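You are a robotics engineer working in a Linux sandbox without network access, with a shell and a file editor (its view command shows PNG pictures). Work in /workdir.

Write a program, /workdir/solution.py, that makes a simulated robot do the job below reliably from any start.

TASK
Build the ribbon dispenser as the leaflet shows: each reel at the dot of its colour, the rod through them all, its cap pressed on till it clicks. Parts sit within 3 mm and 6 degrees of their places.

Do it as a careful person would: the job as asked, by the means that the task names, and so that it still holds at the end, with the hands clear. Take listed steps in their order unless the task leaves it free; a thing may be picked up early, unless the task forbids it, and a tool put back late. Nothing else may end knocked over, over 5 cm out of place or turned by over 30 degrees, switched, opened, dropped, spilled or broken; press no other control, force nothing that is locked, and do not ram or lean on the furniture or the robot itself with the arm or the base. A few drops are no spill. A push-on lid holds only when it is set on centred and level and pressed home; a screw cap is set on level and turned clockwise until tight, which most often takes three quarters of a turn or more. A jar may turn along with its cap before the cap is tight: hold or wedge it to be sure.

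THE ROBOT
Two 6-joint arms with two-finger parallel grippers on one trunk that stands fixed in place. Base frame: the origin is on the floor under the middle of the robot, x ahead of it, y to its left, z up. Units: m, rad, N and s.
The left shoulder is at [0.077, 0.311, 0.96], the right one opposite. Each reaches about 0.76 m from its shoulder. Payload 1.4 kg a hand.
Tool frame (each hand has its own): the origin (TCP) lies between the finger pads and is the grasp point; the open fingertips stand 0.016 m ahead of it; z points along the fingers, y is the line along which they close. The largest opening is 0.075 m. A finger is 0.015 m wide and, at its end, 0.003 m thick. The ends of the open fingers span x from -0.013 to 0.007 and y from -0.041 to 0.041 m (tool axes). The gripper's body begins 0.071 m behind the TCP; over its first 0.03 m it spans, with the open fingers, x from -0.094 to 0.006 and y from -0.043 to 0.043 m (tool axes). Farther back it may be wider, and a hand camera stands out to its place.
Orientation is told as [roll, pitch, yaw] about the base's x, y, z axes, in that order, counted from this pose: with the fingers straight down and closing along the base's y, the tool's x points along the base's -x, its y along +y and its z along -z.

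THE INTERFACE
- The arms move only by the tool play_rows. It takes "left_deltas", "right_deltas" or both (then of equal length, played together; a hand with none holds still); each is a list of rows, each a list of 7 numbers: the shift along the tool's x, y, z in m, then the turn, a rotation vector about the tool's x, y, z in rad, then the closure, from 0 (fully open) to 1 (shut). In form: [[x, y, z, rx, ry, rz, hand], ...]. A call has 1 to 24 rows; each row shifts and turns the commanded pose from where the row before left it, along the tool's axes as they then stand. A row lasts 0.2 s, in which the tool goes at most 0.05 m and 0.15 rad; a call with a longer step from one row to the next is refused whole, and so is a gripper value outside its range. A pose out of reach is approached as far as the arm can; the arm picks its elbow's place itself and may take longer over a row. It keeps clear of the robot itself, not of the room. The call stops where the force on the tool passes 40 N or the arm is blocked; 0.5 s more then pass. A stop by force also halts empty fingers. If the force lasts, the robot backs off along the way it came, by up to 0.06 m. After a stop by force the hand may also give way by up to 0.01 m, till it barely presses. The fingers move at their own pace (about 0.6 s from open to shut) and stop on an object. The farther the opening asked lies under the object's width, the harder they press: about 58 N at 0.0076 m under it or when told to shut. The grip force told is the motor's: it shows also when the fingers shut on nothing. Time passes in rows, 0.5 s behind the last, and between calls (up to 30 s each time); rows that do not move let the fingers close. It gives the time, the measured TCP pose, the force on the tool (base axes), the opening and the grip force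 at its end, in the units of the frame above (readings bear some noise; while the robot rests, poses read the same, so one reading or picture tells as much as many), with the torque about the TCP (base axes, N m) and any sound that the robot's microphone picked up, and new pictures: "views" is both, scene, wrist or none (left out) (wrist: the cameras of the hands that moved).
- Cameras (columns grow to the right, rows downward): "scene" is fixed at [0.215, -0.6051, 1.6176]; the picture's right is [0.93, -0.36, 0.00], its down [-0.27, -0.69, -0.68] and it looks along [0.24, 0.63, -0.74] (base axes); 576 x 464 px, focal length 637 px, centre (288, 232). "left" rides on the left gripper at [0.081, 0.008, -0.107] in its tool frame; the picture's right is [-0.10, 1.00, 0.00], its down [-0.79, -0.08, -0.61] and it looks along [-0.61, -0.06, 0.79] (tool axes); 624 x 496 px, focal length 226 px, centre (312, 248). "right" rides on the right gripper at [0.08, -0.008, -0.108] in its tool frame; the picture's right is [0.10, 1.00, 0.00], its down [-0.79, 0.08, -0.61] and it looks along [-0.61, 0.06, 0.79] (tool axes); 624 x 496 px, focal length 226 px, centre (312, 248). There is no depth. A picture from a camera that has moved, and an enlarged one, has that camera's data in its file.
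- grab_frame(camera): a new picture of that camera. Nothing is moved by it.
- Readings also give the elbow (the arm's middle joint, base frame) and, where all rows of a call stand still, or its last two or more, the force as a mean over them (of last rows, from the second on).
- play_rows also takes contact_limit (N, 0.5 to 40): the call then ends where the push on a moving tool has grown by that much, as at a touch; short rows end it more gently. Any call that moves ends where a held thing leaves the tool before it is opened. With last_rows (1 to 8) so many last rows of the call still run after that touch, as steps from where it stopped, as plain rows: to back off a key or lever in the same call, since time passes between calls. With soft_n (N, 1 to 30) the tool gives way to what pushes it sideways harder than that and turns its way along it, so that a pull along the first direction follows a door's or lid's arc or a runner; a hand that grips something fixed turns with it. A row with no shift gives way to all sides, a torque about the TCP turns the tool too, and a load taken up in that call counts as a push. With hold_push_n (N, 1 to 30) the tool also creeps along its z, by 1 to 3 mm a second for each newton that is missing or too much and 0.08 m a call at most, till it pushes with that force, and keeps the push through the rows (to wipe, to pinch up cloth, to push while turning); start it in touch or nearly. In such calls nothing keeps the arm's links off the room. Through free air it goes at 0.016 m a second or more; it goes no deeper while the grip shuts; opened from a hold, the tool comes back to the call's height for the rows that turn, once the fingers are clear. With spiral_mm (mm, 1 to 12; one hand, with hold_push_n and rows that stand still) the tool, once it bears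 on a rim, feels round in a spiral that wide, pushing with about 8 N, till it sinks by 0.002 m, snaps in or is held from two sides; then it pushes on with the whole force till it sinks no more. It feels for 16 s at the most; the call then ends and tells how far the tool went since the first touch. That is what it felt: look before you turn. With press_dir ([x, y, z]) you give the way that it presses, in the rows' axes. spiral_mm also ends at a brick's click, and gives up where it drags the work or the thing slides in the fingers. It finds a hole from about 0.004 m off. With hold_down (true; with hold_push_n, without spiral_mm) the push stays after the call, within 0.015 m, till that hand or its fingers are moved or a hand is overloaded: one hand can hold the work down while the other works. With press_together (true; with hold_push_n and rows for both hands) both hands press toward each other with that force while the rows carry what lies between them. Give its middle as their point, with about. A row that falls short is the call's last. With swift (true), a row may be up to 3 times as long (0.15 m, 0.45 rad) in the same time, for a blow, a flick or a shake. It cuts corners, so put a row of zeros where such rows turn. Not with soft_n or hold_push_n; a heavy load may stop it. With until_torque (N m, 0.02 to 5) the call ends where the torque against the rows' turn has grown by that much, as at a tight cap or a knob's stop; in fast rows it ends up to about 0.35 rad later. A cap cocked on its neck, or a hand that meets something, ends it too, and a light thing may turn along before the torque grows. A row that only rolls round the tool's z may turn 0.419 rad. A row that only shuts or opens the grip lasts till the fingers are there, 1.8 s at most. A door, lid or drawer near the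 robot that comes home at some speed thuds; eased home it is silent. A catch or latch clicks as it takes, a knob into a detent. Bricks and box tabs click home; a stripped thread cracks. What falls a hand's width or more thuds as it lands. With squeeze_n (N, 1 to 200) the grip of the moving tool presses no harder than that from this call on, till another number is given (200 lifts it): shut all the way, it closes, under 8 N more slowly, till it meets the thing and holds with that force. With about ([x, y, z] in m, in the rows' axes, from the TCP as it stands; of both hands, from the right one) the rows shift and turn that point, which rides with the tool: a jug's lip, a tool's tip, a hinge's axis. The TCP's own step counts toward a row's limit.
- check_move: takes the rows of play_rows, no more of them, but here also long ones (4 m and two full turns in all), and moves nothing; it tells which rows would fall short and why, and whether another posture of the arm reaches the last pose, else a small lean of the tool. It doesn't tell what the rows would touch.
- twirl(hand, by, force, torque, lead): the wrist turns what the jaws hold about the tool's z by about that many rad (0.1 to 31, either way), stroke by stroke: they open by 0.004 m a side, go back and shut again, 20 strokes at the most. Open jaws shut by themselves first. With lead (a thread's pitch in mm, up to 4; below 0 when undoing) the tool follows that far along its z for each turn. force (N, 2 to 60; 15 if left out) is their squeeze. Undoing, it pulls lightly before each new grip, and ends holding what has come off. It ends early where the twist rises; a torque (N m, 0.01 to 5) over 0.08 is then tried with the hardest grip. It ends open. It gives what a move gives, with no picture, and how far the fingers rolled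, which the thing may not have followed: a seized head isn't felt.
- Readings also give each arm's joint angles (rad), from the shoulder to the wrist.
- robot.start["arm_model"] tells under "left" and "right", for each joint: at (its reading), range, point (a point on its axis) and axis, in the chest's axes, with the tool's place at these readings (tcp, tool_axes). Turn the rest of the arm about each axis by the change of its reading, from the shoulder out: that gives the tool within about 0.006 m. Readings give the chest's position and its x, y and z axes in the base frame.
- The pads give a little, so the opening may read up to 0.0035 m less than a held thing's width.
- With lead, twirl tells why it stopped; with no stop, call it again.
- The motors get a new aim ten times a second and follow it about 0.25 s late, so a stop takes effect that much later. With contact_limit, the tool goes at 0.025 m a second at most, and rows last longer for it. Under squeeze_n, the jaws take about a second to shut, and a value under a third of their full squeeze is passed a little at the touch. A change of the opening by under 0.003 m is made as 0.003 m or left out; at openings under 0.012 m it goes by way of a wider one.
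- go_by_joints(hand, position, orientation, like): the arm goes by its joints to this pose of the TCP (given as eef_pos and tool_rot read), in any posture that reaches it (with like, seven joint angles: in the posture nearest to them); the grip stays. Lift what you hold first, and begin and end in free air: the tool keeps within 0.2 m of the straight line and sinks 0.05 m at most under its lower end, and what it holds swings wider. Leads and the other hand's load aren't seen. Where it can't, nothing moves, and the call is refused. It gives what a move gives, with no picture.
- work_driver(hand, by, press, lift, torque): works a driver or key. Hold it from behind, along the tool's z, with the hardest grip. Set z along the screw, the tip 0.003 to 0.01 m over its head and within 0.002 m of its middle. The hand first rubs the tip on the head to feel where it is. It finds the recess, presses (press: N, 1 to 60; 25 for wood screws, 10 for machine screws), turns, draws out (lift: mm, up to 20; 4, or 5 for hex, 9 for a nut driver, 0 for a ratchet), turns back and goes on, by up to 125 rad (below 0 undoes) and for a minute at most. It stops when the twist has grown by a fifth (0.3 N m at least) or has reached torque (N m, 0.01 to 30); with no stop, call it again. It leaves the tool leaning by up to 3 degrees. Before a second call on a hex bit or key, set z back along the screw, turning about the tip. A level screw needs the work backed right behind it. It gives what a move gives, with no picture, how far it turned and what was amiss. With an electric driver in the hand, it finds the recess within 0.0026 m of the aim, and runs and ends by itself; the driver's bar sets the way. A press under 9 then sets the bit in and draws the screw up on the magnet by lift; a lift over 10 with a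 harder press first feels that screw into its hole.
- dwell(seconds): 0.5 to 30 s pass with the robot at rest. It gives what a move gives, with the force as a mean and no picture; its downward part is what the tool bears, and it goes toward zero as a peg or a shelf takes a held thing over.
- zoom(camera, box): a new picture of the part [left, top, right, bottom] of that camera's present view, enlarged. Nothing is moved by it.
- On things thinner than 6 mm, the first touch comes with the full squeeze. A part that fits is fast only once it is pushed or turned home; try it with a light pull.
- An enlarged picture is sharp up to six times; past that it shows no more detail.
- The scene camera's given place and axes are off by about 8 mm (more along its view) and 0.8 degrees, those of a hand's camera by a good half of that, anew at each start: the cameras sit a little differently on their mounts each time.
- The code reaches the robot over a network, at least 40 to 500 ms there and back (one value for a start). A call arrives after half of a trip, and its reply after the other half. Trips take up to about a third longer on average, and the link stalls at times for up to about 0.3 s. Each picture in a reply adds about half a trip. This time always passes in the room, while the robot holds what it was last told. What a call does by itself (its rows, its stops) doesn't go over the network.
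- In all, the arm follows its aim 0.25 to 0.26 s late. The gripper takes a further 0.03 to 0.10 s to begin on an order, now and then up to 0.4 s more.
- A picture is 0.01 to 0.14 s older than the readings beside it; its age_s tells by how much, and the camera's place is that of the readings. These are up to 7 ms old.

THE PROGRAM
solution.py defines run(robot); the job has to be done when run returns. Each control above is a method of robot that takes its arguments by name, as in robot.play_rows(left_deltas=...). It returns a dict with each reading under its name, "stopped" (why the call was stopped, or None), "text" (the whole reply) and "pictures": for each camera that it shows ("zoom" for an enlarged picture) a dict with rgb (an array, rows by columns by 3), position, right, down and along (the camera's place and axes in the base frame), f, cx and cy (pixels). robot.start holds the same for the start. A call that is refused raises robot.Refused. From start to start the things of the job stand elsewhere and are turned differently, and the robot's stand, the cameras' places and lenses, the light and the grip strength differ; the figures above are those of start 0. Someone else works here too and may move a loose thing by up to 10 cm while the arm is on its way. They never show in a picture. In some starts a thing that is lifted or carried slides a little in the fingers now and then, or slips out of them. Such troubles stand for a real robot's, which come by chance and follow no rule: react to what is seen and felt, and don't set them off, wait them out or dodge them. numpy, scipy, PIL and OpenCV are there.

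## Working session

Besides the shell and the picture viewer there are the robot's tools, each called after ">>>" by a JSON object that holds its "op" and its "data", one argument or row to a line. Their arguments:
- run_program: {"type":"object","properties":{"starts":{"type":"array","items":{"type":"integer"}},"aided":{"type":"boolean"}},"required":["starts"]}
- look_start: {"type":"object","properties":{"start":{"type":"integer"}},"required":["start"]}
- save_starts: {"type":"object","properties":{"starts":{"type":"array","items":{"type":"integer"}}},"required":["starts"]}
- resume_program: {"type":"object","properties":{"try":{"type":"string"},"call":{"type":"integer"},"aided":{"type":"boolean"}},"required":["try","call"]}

Start 0 reads:
t: 0.0
left_eef_pos: [0.2663, 0.4636, 1.0103]
left_tool_rot: [0.011, -0.002, 0.002]
left_wrist_force: [0.6, -1.1, 0.7]
left_wrist_torque: [0.02, 0.04, -0.03]
left_grip_width: 0.0751
left_finger_force: 0.1
left_joint angles: [-0.574, 0.099, 0.0, 1.6, 1.433, 1.58, -0.574]
left_elbow: [0.099, 0.3251, 1.2229]
right_eef_pos: [0.2617, -0.4652, 0.9642]
right_tool_rot: [-0.012, 0.005, -0.005]
right_wrist_force: [0.2, -0.4, 0.7]
right_wrist_torque: [0.01, 0.01, 0.01]
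right_grip_width: 0.0751
right_finger_force: 0.1
right_joint angles: [-0.585, 0.091, 0.0, 1.794, 1.255, 1.583, -0.579]
right_elbow: [0.097, -0.3242, 1.2229]
chest position: [-0.0001, -0.0001, 0.9601]
chest axes: [[1.0, 0.0, 0.0], [0.0, 1.0, 0.0], [0.0, 0.0, 1.0]]
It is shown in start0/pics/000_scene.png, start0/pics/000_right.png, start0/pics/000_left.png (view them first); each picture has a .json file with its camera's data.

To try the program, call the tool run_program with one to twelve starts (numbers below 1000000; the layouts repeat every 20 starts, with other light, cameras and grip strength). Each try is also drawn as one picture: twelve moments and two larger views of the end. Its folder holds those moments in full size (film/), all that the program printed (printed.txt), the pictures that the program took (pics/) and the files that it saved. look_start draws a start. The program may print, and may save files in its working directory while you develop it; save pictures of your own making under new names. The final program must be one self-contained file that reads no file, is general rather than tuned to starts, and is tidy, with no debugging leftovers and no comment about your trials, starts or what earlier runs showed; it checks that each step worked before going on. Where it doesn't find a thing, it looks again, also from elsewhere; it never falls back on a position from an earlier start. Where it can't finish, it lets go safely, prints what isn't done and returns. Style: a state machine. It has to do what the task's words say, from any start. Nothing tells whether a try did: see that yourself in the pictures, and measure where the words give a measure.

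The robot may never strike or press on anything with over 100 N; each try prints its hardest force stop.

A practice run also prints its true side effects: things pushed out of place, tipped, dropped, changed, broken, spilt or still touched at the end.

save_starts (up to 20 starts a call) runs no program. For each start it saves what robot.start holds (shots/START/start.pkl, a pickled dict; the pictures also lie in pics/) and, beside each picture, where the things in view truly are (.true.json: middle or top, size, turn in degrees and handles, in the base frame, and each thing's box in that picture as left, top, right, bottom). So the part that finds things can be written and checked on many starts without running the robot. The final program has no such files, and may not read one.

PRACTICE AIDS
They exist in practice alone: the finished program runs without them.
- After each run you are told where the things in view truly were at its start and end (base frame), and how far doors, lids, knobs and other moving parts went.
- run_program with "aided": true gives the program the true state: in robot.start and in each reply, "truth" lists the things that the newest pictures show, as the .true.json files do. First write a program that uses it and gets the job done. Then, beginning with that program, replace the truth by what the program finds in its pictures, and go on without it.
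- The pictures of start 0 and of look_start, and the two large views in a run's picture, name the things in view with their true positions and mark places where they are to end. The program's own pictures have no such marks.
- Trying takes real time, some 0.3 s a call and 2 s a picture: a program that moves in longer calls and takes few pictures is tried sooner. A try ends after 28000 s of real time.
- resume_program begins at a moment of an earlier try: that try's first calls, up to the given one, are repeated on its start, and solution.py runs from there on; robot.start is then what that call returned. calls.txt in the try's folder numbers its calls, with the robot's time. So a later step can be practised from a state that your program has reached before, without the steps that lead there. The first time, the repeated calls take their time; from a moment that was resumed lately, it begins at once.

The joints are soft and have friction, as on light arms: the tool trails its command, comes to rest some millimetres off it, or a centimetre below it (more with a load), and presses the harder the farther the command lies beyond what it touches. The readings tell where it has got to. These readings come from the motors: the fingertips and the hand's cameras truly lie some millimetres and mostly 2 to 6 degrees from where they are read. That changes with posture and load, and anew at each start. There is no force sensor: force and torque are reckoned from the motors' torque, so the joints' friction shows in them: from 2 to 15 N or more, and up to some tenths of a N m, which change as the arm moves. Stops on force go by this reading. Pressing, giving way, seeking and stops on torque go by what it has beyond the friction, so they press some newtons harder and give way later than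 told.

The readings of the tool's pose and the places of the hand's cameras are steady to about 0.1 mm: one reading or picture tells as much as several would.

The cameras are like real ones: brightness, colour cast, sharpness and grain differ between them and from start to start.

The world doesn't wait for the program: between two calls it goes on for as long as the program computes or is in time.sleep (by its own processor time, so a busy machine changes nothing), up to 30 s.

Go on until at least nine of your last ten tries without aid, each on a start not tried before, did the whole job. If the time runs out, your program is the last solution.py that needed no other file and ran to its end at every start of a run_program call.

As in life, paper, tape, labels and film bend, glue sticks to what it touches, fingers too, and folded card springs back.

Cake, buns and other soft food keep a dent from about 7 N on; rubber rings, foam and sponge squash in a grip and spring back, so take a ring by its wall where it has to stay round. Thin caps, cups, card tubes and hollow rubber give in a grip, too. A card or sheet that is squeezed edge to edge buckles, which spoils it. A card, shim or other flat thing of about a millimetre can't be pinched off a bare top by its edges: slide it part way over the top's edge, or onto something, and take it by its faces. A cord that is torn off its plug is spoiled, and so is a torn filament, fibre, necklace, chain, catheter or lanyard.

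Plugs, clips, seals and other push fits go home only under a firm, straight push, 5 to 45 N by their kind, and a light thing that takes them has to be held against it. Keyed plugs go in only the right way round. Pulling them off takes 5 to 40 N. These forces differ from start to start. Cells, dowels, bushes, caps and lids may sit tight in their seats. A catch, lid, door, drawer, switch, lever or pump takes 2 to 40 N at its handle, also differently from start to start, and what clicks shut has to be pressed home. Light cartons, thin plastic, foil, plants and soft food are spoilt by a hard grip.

```bash
cd /workdir; ls -laR . | head -50; cat start0/pics/*.json; nproc; free -g; python3 -c "import cv2, scipy, numpy; print(cv2.__version__, scipy.__version__, numpy.__version__)"
```

```text
.:
total 16
drwxr-xr-x  4 agent agent 4096 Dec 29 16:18 .
drwxr-xr-x 22 root  root  4096 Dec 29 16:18 ..
drwxr-xr-x  2 agent agent 4096 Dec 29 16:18 pics
drwxr-xr-x  3 agent agent 4096 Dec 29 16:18 start0

./pics:
total 8
drwxr-xr-x 2 agent agent 4096 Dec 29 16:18 .
drwxr-xr-x 4 agent agent 4096 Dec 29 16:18 ..

./start0:
total 12
drwxr-xr-x 3 agent agent 4096 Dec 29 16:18 .
drwxr-xr-x 4 agent agent 4096 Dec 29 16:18 ..
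drwxr-xr-x 2 agent agent 4096 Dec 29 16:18 pics

./start0/pics:
total 1336
drwxr-xr-x 2 agent agent   4096 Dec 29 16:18 .
drwxr-xr-x 3 agent agent   4096 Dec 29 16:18 ..
-rw-r--r-- 1 agent agent    199 Jan  1  1970 000_left.json
-rw-r--r-- 1 agent agent 467210 Jan  1  1970 000_left.png
-rw-r--r-- 1 agent agent    198 Jan  1  1970 000_right.json
-rw-r--r-- 1 agent agent 454805 Jan  1  1970 000_right.png
-rw-r--r-- 1 agent agent    196 Jan  1  1970 000_scene.json
-rw-r--r-- 1 agent agent 414953 Jan  1  1970 000_scene.png
{"position": [0.1857, 0.4691, 1.1179], "right": [0.0955, 0.9954, 0.0105], "down": [0.7852, -0.0818, 0.6139], "along": [0.6119, -0.0504, -0.7894], "f": 226.3, "cx": 312.0, "cy": 248.0, "age_s": 0.049}{"position": [0.1823, -0.4718, 1.072], "right": [-0.093, 0.9956, -0.0121], "down": [0.7895, 0.0811, 0.6084], "along": [0.6067, 0.0471, -0.7936], "f": 226.3, "cx": 312.0, "cy": 248.0, "age_s": 0.046}{"position": [0.215, -0.6051, 1.6176], "right": [0.933, -0.3598, 0.0], "down": [-0.2653, -0.6882, -0.6753], "along": [0.243, 0.6301, -0.7375], "f": 637.4, "cx": 288.0, "cy": 232.0, "age_s": 0.068}2
               total        used        free      shared  buff/cache   available
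Mem:               3           0           3           0           0           3
Swap:              0           0           0
4.12.0 1.16.1 2.3.5
```

View /workdir/start0/pics/000_scene.png

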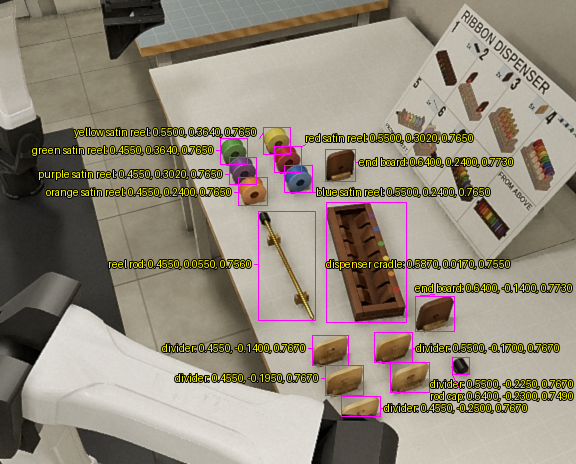

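View /workdir/start0/pics/000_right.png

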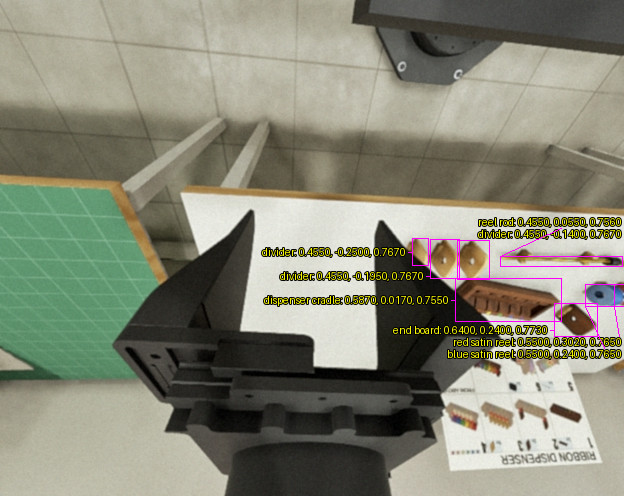

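View /workdir/start0/pics/000_left.png

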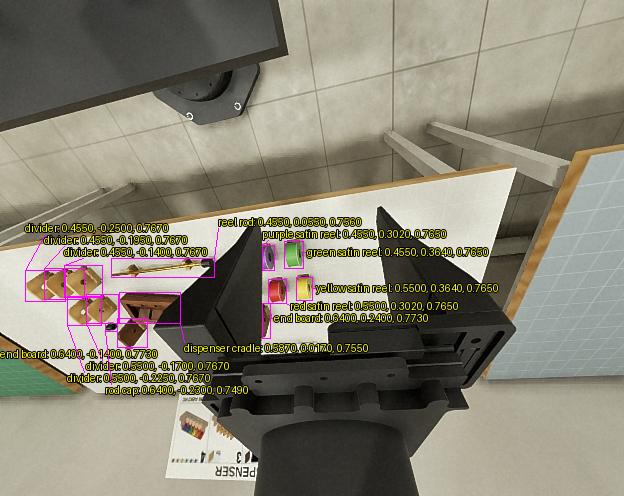

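>>> {"op": "save_starts", "data": {
  "starts": [0,1,2,3,4,5,6,7,8,9,10,11,12,13,14,15,16,17,18,19]
}}

```text
shots/0: start.pkl, pics/000_scene.true.json, pics/000_right.true.json, pics/000_left.true.json
shots/1: start.pkl, pics/000_scene.true.json, pics/000_right.true.json, pics/000_left.true.json
shots/2: start.pkl, pics/000_scene.true.json, pics/000_right.true.json, pics/000_left.true.json
shots/3: start.pkl, pics/000_scene.true.json, pics/000_right.true.json, pics/000_left.true.json
shots/4: start.pkl, pics/000_scene.true.json, pics/000_right.true.json, pics/000_left.true.json
shots/5: start.pkl, pics/000_scene.true.json, pics/000_right.true.json, pics/000_left.true.json
shots/6: start.pkl, pics/000_scene.true.json, pics/000_right.true.json, pics/000_left.true.json
shots/7: start.pkl, pics/000_scene.true.json, pics/000_right.true.json, pics/000_left.true.json
shots/8: start.pkl, pics/000_scene.true.json, pics/000_right.true.json, pics/000_left.true.json
shots/9: start.pkl, pics/000_scene.true.json, pics/000_right.true.json, pics/000_left.true.json
shots/10: start.pkl, pics/000_scene.true.json, pics/000_right.true.json, pics/000_left.true.json
shots/11: start.pkl, pics/000_scene.true.json, pics/000_right.true.json, pics/000_left.true.json
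shots/12: start.pkl, pics/000_scene.true.json, pics/000_right.true.json, pics/000_left.true.json
shots/13: start.pkl, pics/000_scene.true.json, pics/000_right.true.json, pics/000_left.true.json
shots/14: start.pkl, pics/000_scene.true.json, pics/000_right.true.json, pics/000_left.true.json
shots/15: start.pkl, pics/000_scene.true.json, pics/000_right.true.json, pics/000_left.true.json
shots/16: start.pkl, pics/000_scene.true.json, pics/000_right.true.json, pics/000_left.true.json
shots/17: start.pkl, pics/000_scene.true.json, pics/000_right.true.json, pics/000_left.true.json
shots/18: start.pkl, pics/000_scene.true.json, pics/000_right.true.json, pics/000_left.true.json
shots/19: start.pkl, pics/000_scene.true.json, pics/000_right.true.json, pics/000_left.true.json
```

```bash
cd /workdir; cat > solution.py <<'E'
import pickle
def run(robot):
    print({k:v for k,v in robot.start.items() if k!='pictures'})
    print(dir(robot))
    for box in ([376,0,576,160],[376,90,576,250],[400,30,496,107],[470,50,566,127],[480,110,576,187],[380,90,476,167],[430,150,526,250],[310,195,430,325],[210,115,370,215],[250,200,330,330],[300,290,480,420],[410,290,490,380]):
        r=robot.zoom(camera='scene',box=box)
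        print(r['text'])
        print({k:v for k,v in r['pictures']['zoom'].items() if k!='rgb'}, r['pictures']['zoom']['rgb'].shape)
E
```

```text
(no output)
```

>>> {"op": "run_program", "data": {
  "starts": [0],
  "aided": true
}}

```text
start 0: the program ran to its end; ended at 7 s after 12 calls; force stops 0; side effects: none; picture: runs/002_start0/film.png
truly, at the start (base frame, m): dispenser cradle middle [0.587, 0.017, 0.755], turned 78.0 degrees; end board middle [0.64, 0.24, 0.773], turned -90.0 degrees; end board middle [0.64, -0.14, 0.773], turned -90.0 degrees; divider middle [0.455, -0.14, 0.767], turned -90.0 degrees; divider middle [0.455, -0.195, 0.767], turned -90.0 degrees; divider middle [0.455, -0.25, 0.767], turned -90.0 degrees; divider middle [0.55, -0.17, 0.767], turned -90.0 degrees; divider middle [0.55, -0.225, 0.767], turned -90.0 degrees; red satin reel middle [0.55, 0.302, 0.765], turned -180.0 degrees; orange satin reel middle [0.455, 0.24, 0.765], turned -180.0 degrees; yellow satin reel middle [0.55, 0.364, 0.765], turned -180.0 degrees; green satin reel middle [0.455, 0.364, 0.765], turned -180.0 degrees; blue satin reel middle [0.55, 0.24, 0.765], turned -180.0 degrees; purple satin reel middle [0.455, 0.302, 0.765], turned -180.0 degrees; reel rod middle [0.455, 0.055, 0.756], turned -90.0 degrees; rod cap middle [0.64, -0.23, 0.749], turned 90.0 degrees
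truly, at the end (base frame, m): dispenser cradle middle [0.587, 0.017, 0.755], turned 78.0 degrees; end board middle [0.64, 0.24, 0.773], turned -90.0 degrees; end board middle [0.64, -0.14, 0.773], turned -90.0 degrees; divider middle [0.455, -0.14, 0.767], turned -90.0 degrees; divider middle [0.455, -0.195, 0.767], turned -90.0 degrees; divider middle [0.455, -0.25, 0.767], turned -90.0 degrees; divider middle [0.55, -0.17, 0.767], turned -90.0 degrees; divider middle [0.55, -0.225, 0.767], turned -90.0 degrees; red satin reel middle [0.55, 0.302, 0.765], turned -180.0 degrees; orange satin reel middle [0.455, 0.24, 0.765], turned -180.0 degrees; yellow satin reel middle [0.55, 0.364, 0.765], turned -180.0 degrees; green satin reel middle [0.455, 0.364, 0.765], turned -180.0 degrees; blue satin reel middle [0.55, 0.24, 0.765], turned -180.0 degrees; purple satin reel middle [0.455, 0.302, 0.765], turned -180.0 degrees; reel rod middle [0.455, 0.055, 0.756], turned -90.0 degrees; rod cap middle [0.64, -0.23, 0.749], turned 90.0 degrees
': array([ 0.243 ,  0.6301, -0.7375]), 'f': 3824.5, 'cx': -1092.0, 'cy': 1093.0, 'age_s': 0.064} (464, 576, 3)
6.00 times; it has an f, cx and cy of its own
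{'position': array([ 0.215 , -0.6051,  1.6176]), 'right': array([ 0.933 , -0.3598,  0.    ]), 'down': array([-0.2653, -0.6882, -0.6753]), 'along': array([ 0.243 ,  0.6301, -0.7375]), 'f': 3824.5, 'cx': -1152.0, 'cy': 733.0, 'age_s': 0.096} (464, 576, 3)
6.00 times; it has an f, cx and cy of its own
{'position': array([ 0.215 , -0.6051,  1.6176]), 'right': array([ 0.933 , -0.3598,  0.    ]), 'down': array([-0.2653, -0.6882, -0.6753]), 'along': array([ 0.243 ,  0.6301, -0.7375]), 'f': 3824.5, 'cx': -552.0, 'cy': 853.0, 'age_s': 0.068} (464, 576, 3)
4.64 times; it has an f, cx and cy of its own
{'position': array([ 0.215 , -0.6051,  1.6176]), 'right': array([ 0.933 , -0.3598,  0.    ]), 'down': array([-0.2653, -0.6882, -0.6753]), 'along': array([ 0.243 ,  0.6301, -0.7375]), 'f': 2957.6, 'cx': -593.6, 'cy': 380.5, 'age_s': 0.051} (464, 576, 3)
3.57 times; it has an f, cx and cy of its own
{'position': array([ 0.215 , -0.6051,  1.6176]), 'right': array([ 0.933 , -0.3598,  0.    ]), 'down': array([-0.2653, -0.6882, -0.6753]), 'along': array([ 0.243 ,  0.6301, -0.7375]), 'f': 2275.1, 'cx': -4.7, 'cy': 132.1, 'age_s': 0.08} (464, 576, 3)
3.60 times; it has an f, cx and cy of its own
{'position': array([ 0.215 , -0.6051,  1.6176]), 'right': array([ 0.933 , -0.3598,  0.    ]), 'down': array([-0.2653, -0.6882, -0.6753]), 'along': array([ 0.243 ,  0.6301, -0.7375]), 'f': 2294.7, 'cx': 280.8, 'cy': 473.2, 'age_s': 0.042} (464, 576, 3)
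3.57 times; it has an f, cx and cy of its own
{'position': array([ 0.215 , -0.6051,  1.6176]), 'right': array([ 0.933 , -0.3598,  0.    ]), 'down': array([-0.2653, -0.6882, -0.6753]), 'along': array([ 0.243 ,  0.6301, -0.7375]), 'f': 2275.1, 'cx': 280.9, 'cy': 114.2, 'age_s': 0.091} (464, 576, 3)
3.20 times; it has an f, cx and cy of its own
{'position': array([ 0.215 , -0.6051,  1.6176]), 'right': array([ 0.933 , -0.3598,  0.    ]), 'down': array([-0.2653, -0.6882, -0.6753]), 'along': array([ 0.243 ,  0.6301, -0.7375]), 'f': 2039.7, 'cx': -38.4, 'cy': -161.6, 'age_s': 0.053} (464, 576, 3)
5.16 times; it has an f, cx and cy of its own
{'position': array([ 0.215 , -0.6051,  1.6176]), 'right': array([ 0.933 , -0.3598,  0.    ]), 'down': array([-0.2653, -0.6882, -0.6753]), 'along': array([ 0.243 ,  0.6301, -0.7375]), 'f': 3286.2, 'cx': -547.2, 'cy': -299.0, 'age_s': 0.102} (464, 576, 3)
```

```bash
cd /workdir; ls -R runs/002_start0 | head -60; cat runs/002_start0/printed.txt | head -60 | cut -c1-6000; cat shots/0/pics/000_scene.true.json
```

```text
runs/002_start0:
calls.txt
film
film.png
pics
printed.txt
solution.py

runs/002_start0/film:
00_0s.png
01_0s.png
02_0s.png
03_5s.png
04_5s.png
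05_5s.png
06_5s.png
07_5s.png
08_5s.png
09_7s.png
10_7s.png
11_7s.png

runs/002_start0/pics:
000_left.json
000_left.png
000_right.json
000_right.png
000_scene.json
000_scene.png
001_zoom.json
001_zoom.png
002_zoom.json
002_zoom.png
003_zoom.json
003_zoom.png
004_zoom.json
004_zoom.png
005_zoom.json
005_zoom.png
006_zoom.json
006_zoom.png
007_zoom.json
007_zoom.png
008_zoom.json
008_zoom.png
009_zoom.json
009_zoom.png
011_zoom.json
011_zoom.png
012_zoom.json
012_zoom.png
013_zoom.json
013_zoom.png
{'stopped': None, 'text': 't: 0.0\nleft_eef_pos: [0.2663, 0.4636, 1.0103]\nleft_tool_rot: [0.011, -0.002, 0.002]\nleft_wrist_force: [0.6, -1.1, 0.7]\nleft_wrist_torque: [0.02, 0.04, -0.03]\nleft_grip_width: 0.0751\nleft_finger_force: 0.1\nleft_joint angles: [-0.574, 0.099, 0.0, 1.6, 1.433, 1.58, -0.574]\nleft_elbow: [0.099, 0.3251, 1.2229]\nright_eef_pos: [0.2617, -0.4652, 0.9642]\nright_tool_rot: [-0.012, 0.005, -0.005]\nright_wrist_force: [0.2, -0.4, 0.7]\nright_wrist_torque: [0.01, 0.01, 0.01]\nright_grip_width: 0.0751\nright_finger_force: 0.1\nright_joint angles: [-0.585, 0.091, 0.0, 1.794, 1.255, 1.583, -0.579]\nright_elbow: [0.097, -0.3242, 1.2229]\nchest position: [-0.0001, -0.0001, 0.9601]\nchest axes: [[1.0, 0.0, 0.0], [0.0, 1.0, 0.0], [0.0, 0.0, 1.0]]', 't': 0.0, 'left_eef_pos': [0.2663, 0.4636, 1.0103], 'left_tool_rot': [0.011, -0.002, 0.002], 'left_wrist_force': [0.6, -1.1, 0.7], 'left_wrist_torque': [0.02, 0.04, -0.03], 'left_grip_width': 0.0751, 'left_finger_force': 0.1, 'left_joint angles': [-0.574, 0.099, 0.0, 1.6, 1.433, 1.58, -0.574], 'left_elbow': [0.099, 0.3251, 1.2229], 'right_eef_pos': [0.2617, -0.4652, 0.9642], 'right_tool_rot': [-0.012, 0.005, -0.005], 'right_wrist_force': [0.2, -0.4, 0.7], 'right_wrist_torque': [0.01, 0.01, 0.01], 'right_grip_width': 0.0751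, 'right_finger_force': 0.1, 'right_joint angles': [-0.585, 0.091, 0.0, 1.794, 1.255, 1.583, -0.579], 'right_elbow': [0.097, -0.3242, 1.2229], 'chest position': [-0.0001, -0.0001, 0.9601], 'chest axes': [[1.0, 0.0, 0.0], [0.0, 1.0, 0.0], [0.0, 0.0, 1.0]], 'truth': [{'name': 'dispenser cradle', 'centre': [0.587, 0.017, 0.755], 'size': [0.243, 0.084, 0.03], 'yaw': 78.0, 'tilt': 0, 'foot_top_z': [0.74, 0.77]}, {'name': 'end board', 'centre': [0.64, 0.24, 0.773], 'size': [0.009, 0.058, 0.066], 'yaw': -90.0, 'tilt': 0, 'foot_top_z': [0.74, 0.806]}, {'name': 'end board', 'centre': [0.64, -0.14, 0.773], 'size': [0.009, 0.058, 0.066], 'yaw': -90.0, 'tilt': 0, 'foot_top_z': [0.74, 0.806]}, {'name': 'divider', 'centre': [0.455, -0.14, 0.767], 'size': [0.006, 0.058, 0.054], 'yaw': -90.0, 'tilt': 0, 'foot_top_z': [0.74, 0.794]}, {'name': 'divider', 'centre': [0.455, -0.195, 0.767], 'size': [0.006, 0.058, 0.054], 'yaw': -90.0, 'tilt': 0, 'foot_top_z': [0.74, 0.794]}, {'name': 'divider', 'centre': [0.455, -0.25, 0.767], 'size': [0.006, 0.058, 0.054], 'yaw': -90.0, 'tilt': 0, 'foot_top_z': [0.74, 0.794]}, {'name': 'divider', 'centre': [0.55, -0.17, 0.767], 'size': [0.006, 0.058, 0.054], 'yaw': -90.0, 'tilt': 0, 'foot_top_z': [0.74, 0.794]}, {'name': 'divider', 'centre': [0.55, -0.225, 0.767], 'size': [0.006, 0.058, 0.054], 'yaw': -90.0, 'tilt': 0, 'foot_top_z': [0.74, 0.794]}, {'name': 'red satin reel', 'centre': [0.55, 0.302, 0.765], 'size': [0.049, 0.049, 0.024], 'yaw': -180.0, 'tilt': 90, 'foot_top_z': [0.74, 0.789]}, {'name': 'orange satin reel', 'centre': [0.455, 0.24, 0.765], 'size': [0.049, 0.049, 0.024], 'yaw': -180.0, 'tilt': 90, 'foot_top_z': [0.74, 0.789]}, {'name': 'yellow satin reel', 'centre': [0.55, 0.364, 0.765], 'size': [0.049, 0.049, 0.024], 'yaw': -180.0, 'tilt': 90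, 'foot_top_z': [0.74, 0.789]}, {'name': 'green satin reel', 'centre': [0.455, 0.364, 0.765], 'size': [0.049, 0.049, 0.024], 'yaw': -180.0, 'tilt': 90, 'foot_top_z': [0.74, 0.789]}, {'name': 'blue satin reel', 'centre': [0.55, 0.24, 0.765], 'size': [0.049, 0.049, 0.024], 'yaw': -180.0, 'tilt': 90, 'foot_top_z': [0.74, 0.789]}, {'name': 'purple satin reel', 'centre': [0.455, 0.302, 0.765], 'size': [0.049, 0.049, 0.024], 'yaw': -180.0, 'tilt': 90, 'foot_top_z': [0.74, 0.789]}, {'name': 'reel rod', 'centre': [0.455, 0.055, 0.756], 'size': [0.02, 0.02, 0.254], 'yaw': -90.0, 'tilt': 90, 'foot_top_z': [0.746, 0.766]}, {'name': 'rod cap', 'centre': [0.64, -0.23, 0.749], 'size': [0.018, 0.018, 0.02], 'yaw': 90.0, 'tilt': 90, 'foot_top_z': [0.74, 0.758]}], 'arm_model': {'left': {'at': [-0.57456, 0.10001, 0.0, 1.60029, 1.43379, 1.57865, -0.57334], 'range': [[-2.58309, 3.01942], [-1.53589, 2.05949], [0.0, 0.0], [0.03491, 3.05433], [-1.53589, 1.53589], [0.03491, 3.10669], [-2.05949, 2.05949]], 'point': [[0.06, 0.3, -0.0409], [0.0768, 0.3108, 0.0], [0.0768, 0.3108, 0.0], [0.0989, 0.3252, 0.2627], [0.3094, 0.4614, 0.2905], [0.343, 0.4832, 0.2168], [0.3099, 0.4621, 0.1812]], 'axis': [[0.0, 0.0, -1.0], [-0.5435, 0.8394, 0.0], [0.0, 0.0, 0.0], [-0.5435, 0.8394, 0.0], [-0.5435, 0.8394, 0.0], [0.8394, 0.5435, 0.0075], [-0.002, -0.0107, 0.9999]], 'slides': [False, False, False, False, False, False, False], 'tcp': [0.2662, 0.4635, 0.0502], 'tool_axes': [[-1.0, -0.0012, -0.002], [-0.0013, 0.9999, 0.0107], [0.002, 0.0107, -0.9999]]}, 'right': {'at': [-0.58486, 0.09023, 0.0, 1.79402, 1.25472, 1.58354, -0.58015], 'range': [[-2.58309, 3.01942], [-1.53589, 2.05949], [0.0, 0.0], [0.03491, 3.05433], [-1.53589, 1.53589], [0.03491, 3.10669], [-2.05949, 2.05949]], 'point': [[0.06, -0.3, -0.0409], [0.0767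, -0.311, 0.0], [0.0767, -0.311, 0.0], [0.0965, -0.3242, 0.2629], [0.3063, -0.4631, 0.2445], [0.3394, -0.485, 0.1706], [0.3062, -0.4636, 0.1352]], 'axis': [[0.0, 0.0, 1.0], [0.5521, 0.8338, 0.0], [0.0, 0.0, 0.0], [0.5521, 0.8338, 0.0], [0.5521, 0.8338, 0.0], [-0.8338, 0.5521, -0.0026], [-0.0049, -0.0121, -0.9999]], 'slides': [False, False, False, False, False, False, False], 'tcp': [0.2616, -0.465, 0.0044], 'tool_axes': [[-1.0, 0.0049, 0.0049], [0.0048, 0.9999, -0.0121], [-0.0049, -0.0121, -0.9999]]}}}
['Refused', '__class__', '__delattr__', '__dict__', '__dir__', '__doc__', '__eq__', '__firstlineno__', '__format__', '__ge__', '__getattr__', '__getattribute__', '__getstate__', '__gt__', '__hash__', '__init__', '__init_subclass__', '__le__', '__lt__', '__module__', '__ne__', '__new__', '__reduce__', '__reduce_ex__', '__repr__', '__setattr__', '__sizeof__', '__static_attributes__', '__str__', '__subclasshook__', '__weakref__', '_answer', '_n', 'start']
2.88 times; it has an f, cx and cy of its own
{'position': array([ 0.215 , -0.6051,  1.6176]), 'right': array([ 0.933 , -0.3598,  0.    ]), 'down': array([-0.2653, -0.6882, -0.6753]), 'along': array([ 0.243 ,  0.6301, -0.7375]), 'f': 1835.8, 'cx': -253.4, 'cy': 668.2, 'age_s': 0.063} (464, 576, 3)
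2.88 times; it has an f, cx and cy of its own
{'position': array([ 0.215 , -0.6051,  1.6176]), 'right': array([ 0.933 , -0.3598,  0.    ]), 'down': array([-0.2653, -0.6882, -0.6753]), 'along': array([ 0.243 ,  0.6301, -0.7375]), 'f': 1835.8, 'cx': -253.4, 'cy': 410.6, 'age_s': 0.085} (464, 576, 3)
6.00 times; it has an f, cx and cy of its own
{'position': array([ 0.215 , -0.6051,  1.6176]), 'right': array([ 0.933 , -0.3598,  0.    ]), 'down': array([-0.2653, -0.6882, -0.6753]), 'along': array([ 0.243 ,  0.6301, -0.7375]), 'f': 3824.5, 'cx': -672.0, 'cy': 1213.0, 'age_s': 0.088} (464, 576, 3)
6.00 times; it has an f, cx and cy of its own
{'position': array([ 0.215 , -0.6051,  1.6176]), 'right': array([ 0.933 , -0.3598,  0.    ]), 'down': array([-0.2653, -0.6882, -0.6753]), 'along': array([ 0.243 ,  0.6301, -0.7375]), 'f': 3824.5, 'cx': -1092.0, 'cy': 1093.0, 'age_s': 0.064} (464, 576, 3)
6.00 times; it has an f, cx and cy of its own
{'position': array([ 0.215 , -0.6051,  1.6176]), 'right': array([ 0.933 , -0.3598,  0.    ]), 'down': array([-0.2653, -0.6882, -0.6753]), 'along': array([ 0.243 ,  0.6301, -0.7375]), 'f': 3824.5, 'cx': -1152.0, 'cy': 733.0, 'age_s': 0.096} (464, 576, 3)
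6.00 times; it has an f, cx and cy of its own
{'position': array([ 0.215 , -0.6051,  1.6176]), 'right': array([ 0.933 , -0.3598,  0.    ]), 'down': array([-0.2653, -0.6882, -0.6753]), 'along': array([ 0.243 ,  0.6301, -0.7375]), 'f': 3824.5, 'cx': -552.0, 'cy': 853.0, 'age_s': 0.068} (464, 576, 3)
4.64 times; it has an f, cx and cy of its own
{'position': array([ 0.215 , -0.6051,  1.6176]), 'right': array([ 0.933 , -0.3598,  0.    ]), 'down': array([-0.2653, -0.6882, -0.6753]), 'along': array([ 0.243 ,  0.6301, -0.7375]), 'f': 2957.6, 'cx': -593.6, 'cy': 380.5, 'age_s': 0.051} (464, 576, 3)
3.57 times; it has an f, cx and cy of its own
{'position': array([ 0.215 , -0.6051,  1.6176]), 'right': array([ 0.933 , -0.3598,  0.    ]), 'down': array([-0.2653, -0.6882, -0.6753]), 'along': array([ 0.243 ,  0.6301, -0.7375]), 'f': 2275.1, 'cx': -4.7, 'cy': 132.1, 'age_s': 0.08} (464, 576, 3)
3.60 times; it has an f, cx and cy of its own
{'position': array([ 0.215 , -0.6051,  1.6176]), 'right': array([ 0.933 , -0.3598,  0.    ]), 'down': array([-0.2653, -0.6882, -0.6753]), 'along': array([ 0.243 ,  0.6301, -0.7375]), 'f': 2294.7, 'cx': 280.8, 'cy': 473.2, 'age_s': 0.042} (464, 576, 3)
3.57 times; it has an f, cx and cy of its own
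{'position': array([ 0.215 , -0.6051,  1.6176]), 'right': array([ 0.933 , -0.3598,  0.    ]), 'down': array([-0.2653, -0.6882, -0.6753]), 'along': array([ 0.243 ,  0.6301, -0.7375]), 'f': 2275.1, 'cx': 280.9, 'cy': 114.2, 'age_s': 0.091} (464, 576, 3)
3.20 times; it has an f, cx and cy of its own
{'position': array([ 0.215 , -0.6051,  1.6176]), 'right': array([ 0.933 , -0.3598,  0.    ]), 'down': array([-0.2653, -0.6882, -0.6753]), 'along': array([ 0.243 ,  0.6301, -0.7375]), 'f': 2039.7, 'cx': -38.4, 'cy': -161.6, 'age_s': 0.053} (464, 576, 3)
5.16 times; it has an f, cx and cy of its own
{'position': array([ 0.215 , -0.6051,  1.6176]), 'right': array([ 0.933 , -0.3598,  0.    ]), 'down': array([-0.2653, -0.6882, -0.6753]), 'along': array([ 0.243 ,  0.6301, -0.7375]), 'f': 3286.2, 'cx': -547.2, 'cy': -299.0, 'age_s': 0.102} (464, 576, 3)
{"time_s": 0.0, "things": [{"name": "dispenser cradle", "centre": [0.587, 0.017, 0.755], "size": [0.243, 0.084, 0.03], "yaw": 78.0, "tilt": 0, "foot_top_z": [0.74, 0.77], "box": [326, 202, 406, 322]}, {"name": "end board", "centre": [0.64, 0.24, 0.773], "size": [0.009, 0.058, 0.066], "yaw": -90.0, "tilt": 0, "foot_top_z": [0.74, 0.806], "box": [325, 149, 355, 181]}, {"name": "end board", "centre": [0.64, -0.14, 0.773], "size": [0.009, 0.058, 0.066], "yaw": -90.0, "tilt": 0, "foot_top_z": [0.74, 0.806], "box": [415, 296, 454, 331]}, {"name": "divider", "centre": [0.455, -0.14, 0.767], "size": [0.006, 0.058, 0.054], "yaw": -90.0, "tilt": 0, "foot_top_z": [0.74, 0.794], "box": [312, 335, 348, 365]}, {"name": "divider", "centre": [0.455, -0.195, 0.767], "size": [0.006, 0.058, 0.054], "yaw": -90.0, "tilt": 0, "foot_top_z": [0.74, 0.794], "box": [325, 365, 363, 395]}, {"name": "divider", "centre": [0.455, -0.25, 0.767], "size": [0.006, 0.058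, 0.054], "yaw": -90.0, "tilt": 0, "foot_top_z": [0.74, 0.794], "box": [341, 396, 380, 416]}, {"name": "divider", "centre": [0.55, -0.17, 0.767], "size": [0.006, 0.058, 0.054], "yaw": -90.0, "tilt": 0, "foot_top_z": [0.74, 0.794], "box": [374, 332, 412, 362]}, {"name": "divider", "centre": [0.55, -0.225, 0.767], "size": [0.006, 0.058, 0.054], "yaw": -90.0, "tilt": 0, "foot_top_z": [0.74, 0.794], "box": [390, 362, 429, 392]}, {"name": "red satin reel", "centre": [0.55, 0.302, 0.765], "size": [0.049, 0.049, 0.024], "yaw": -180.0, "tilt": 90, "foot_top_z": [0.74, 0.789], "box": [274, 146, 301, 172]}, {"name": "orange satin reel", "centre": [0.455, 0.24, 0.765], "size": [0.049, 0.049, 0.024], "yaw": -180.0, "tilt": 90, "foot_top_z": [0.74, 0.789], "box": [238, 177, 267, 205]}, {"name": "yellow satin reel", "centre": [0.55, 0.364, 0.765], "size": [0.049, 0.049, 0.024], "yaw": -180.0, "tilt": 90, "foot_top_z": [0.74, 0.789], "box": [263, 127, 290, 154]}, {"name": "green satin reel", "centre": [0.455, 0.364, 0.765], "size": [0.049, 0.049, 0.024], "yaw": -180.0, "tilt": 90, "foot_top_z": [0.74, 0.789], "box": [220, 138, 247, 164]}, {"name": "blue satin reel", "centre": [0.55, 0.24, 0.765], "size": [0.049, 0.049, 0.024], "yaw": -180.0, "tilt": 90, "foot_top_z": [0.74, 0.789], "box": [284, 165, 312, 192]}, {"name": "purple satin reel", "centre": [0.455, 0.302, 0.765], "size": [0.049, 0.049, 0.024], "yaw": -180.0, "tilt": 90, "foot_top_z": [0.74, 0.789], "box": [229, 157, 256, 184]}, {"name": "reel rod", "centre": [0.455, 0.055, 0.756], "size": [0.02, 0.02, 0.254], "yaw": -90.0, "tilt": 90, "foot_top_z": [0.746, 0.766], "box": [258, 211, 315, 320]}, {"name": "rod cap", "centre": [0.64, -0.23, 0.749], "size": [0.018, 0.018, 0.02], "yaw": 90.0, "tilt": 90, "foot_top_z": [0.74, 0.758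], "box": [452, 357, 469, 374]}]}
```

```bash
cd /workdir; mkdir -p v; cat > mont.py <<'E'
import sys, cv2, numpy as np
def mont(files, out, cols=2, scale=1.0):
    ims=[cv2.imread(f) if isinstance(f,str) else f for f in files]
    if scale!=1: ims=[cv2.resize(i,None,fx=scale,fy=scale,interpolation=cv2.INTER_AREA if scale<1 else cv2.INTER_CUBIC) for i in ims]
    h=max(i.shape[0] for i in ims); w=max(i.shape[1] for i in ims)
    rows=(len(ims)+cols-1)//cols
    M=np.zeros((rows*h,cols*w,3),np.uint8)
    for k,i in enumerate(ims):
        M[k//cols*h:k//cols*h+i.shape[0],k%cols*w:k%cols*w+i.shape[1]]=i
    cv2.imwrite(out,M)
if __name__=='__main__':
    mont(sys.argv[4:],sys.argv[1],int(sys.argv[2]),float(sys.argv[3]))
E
P=runs/002_start0/pics; python3 mont.py v/a.png 3 1 $P/00{3,4,5,6,7,2}_zoom.png;  python3 mont.py v/b.png 3 1 $P/00{8,9}_zoom.png $P/01{1,2,3}_zoom.png $P/001_zoom.png
```

```text
(no output)
```

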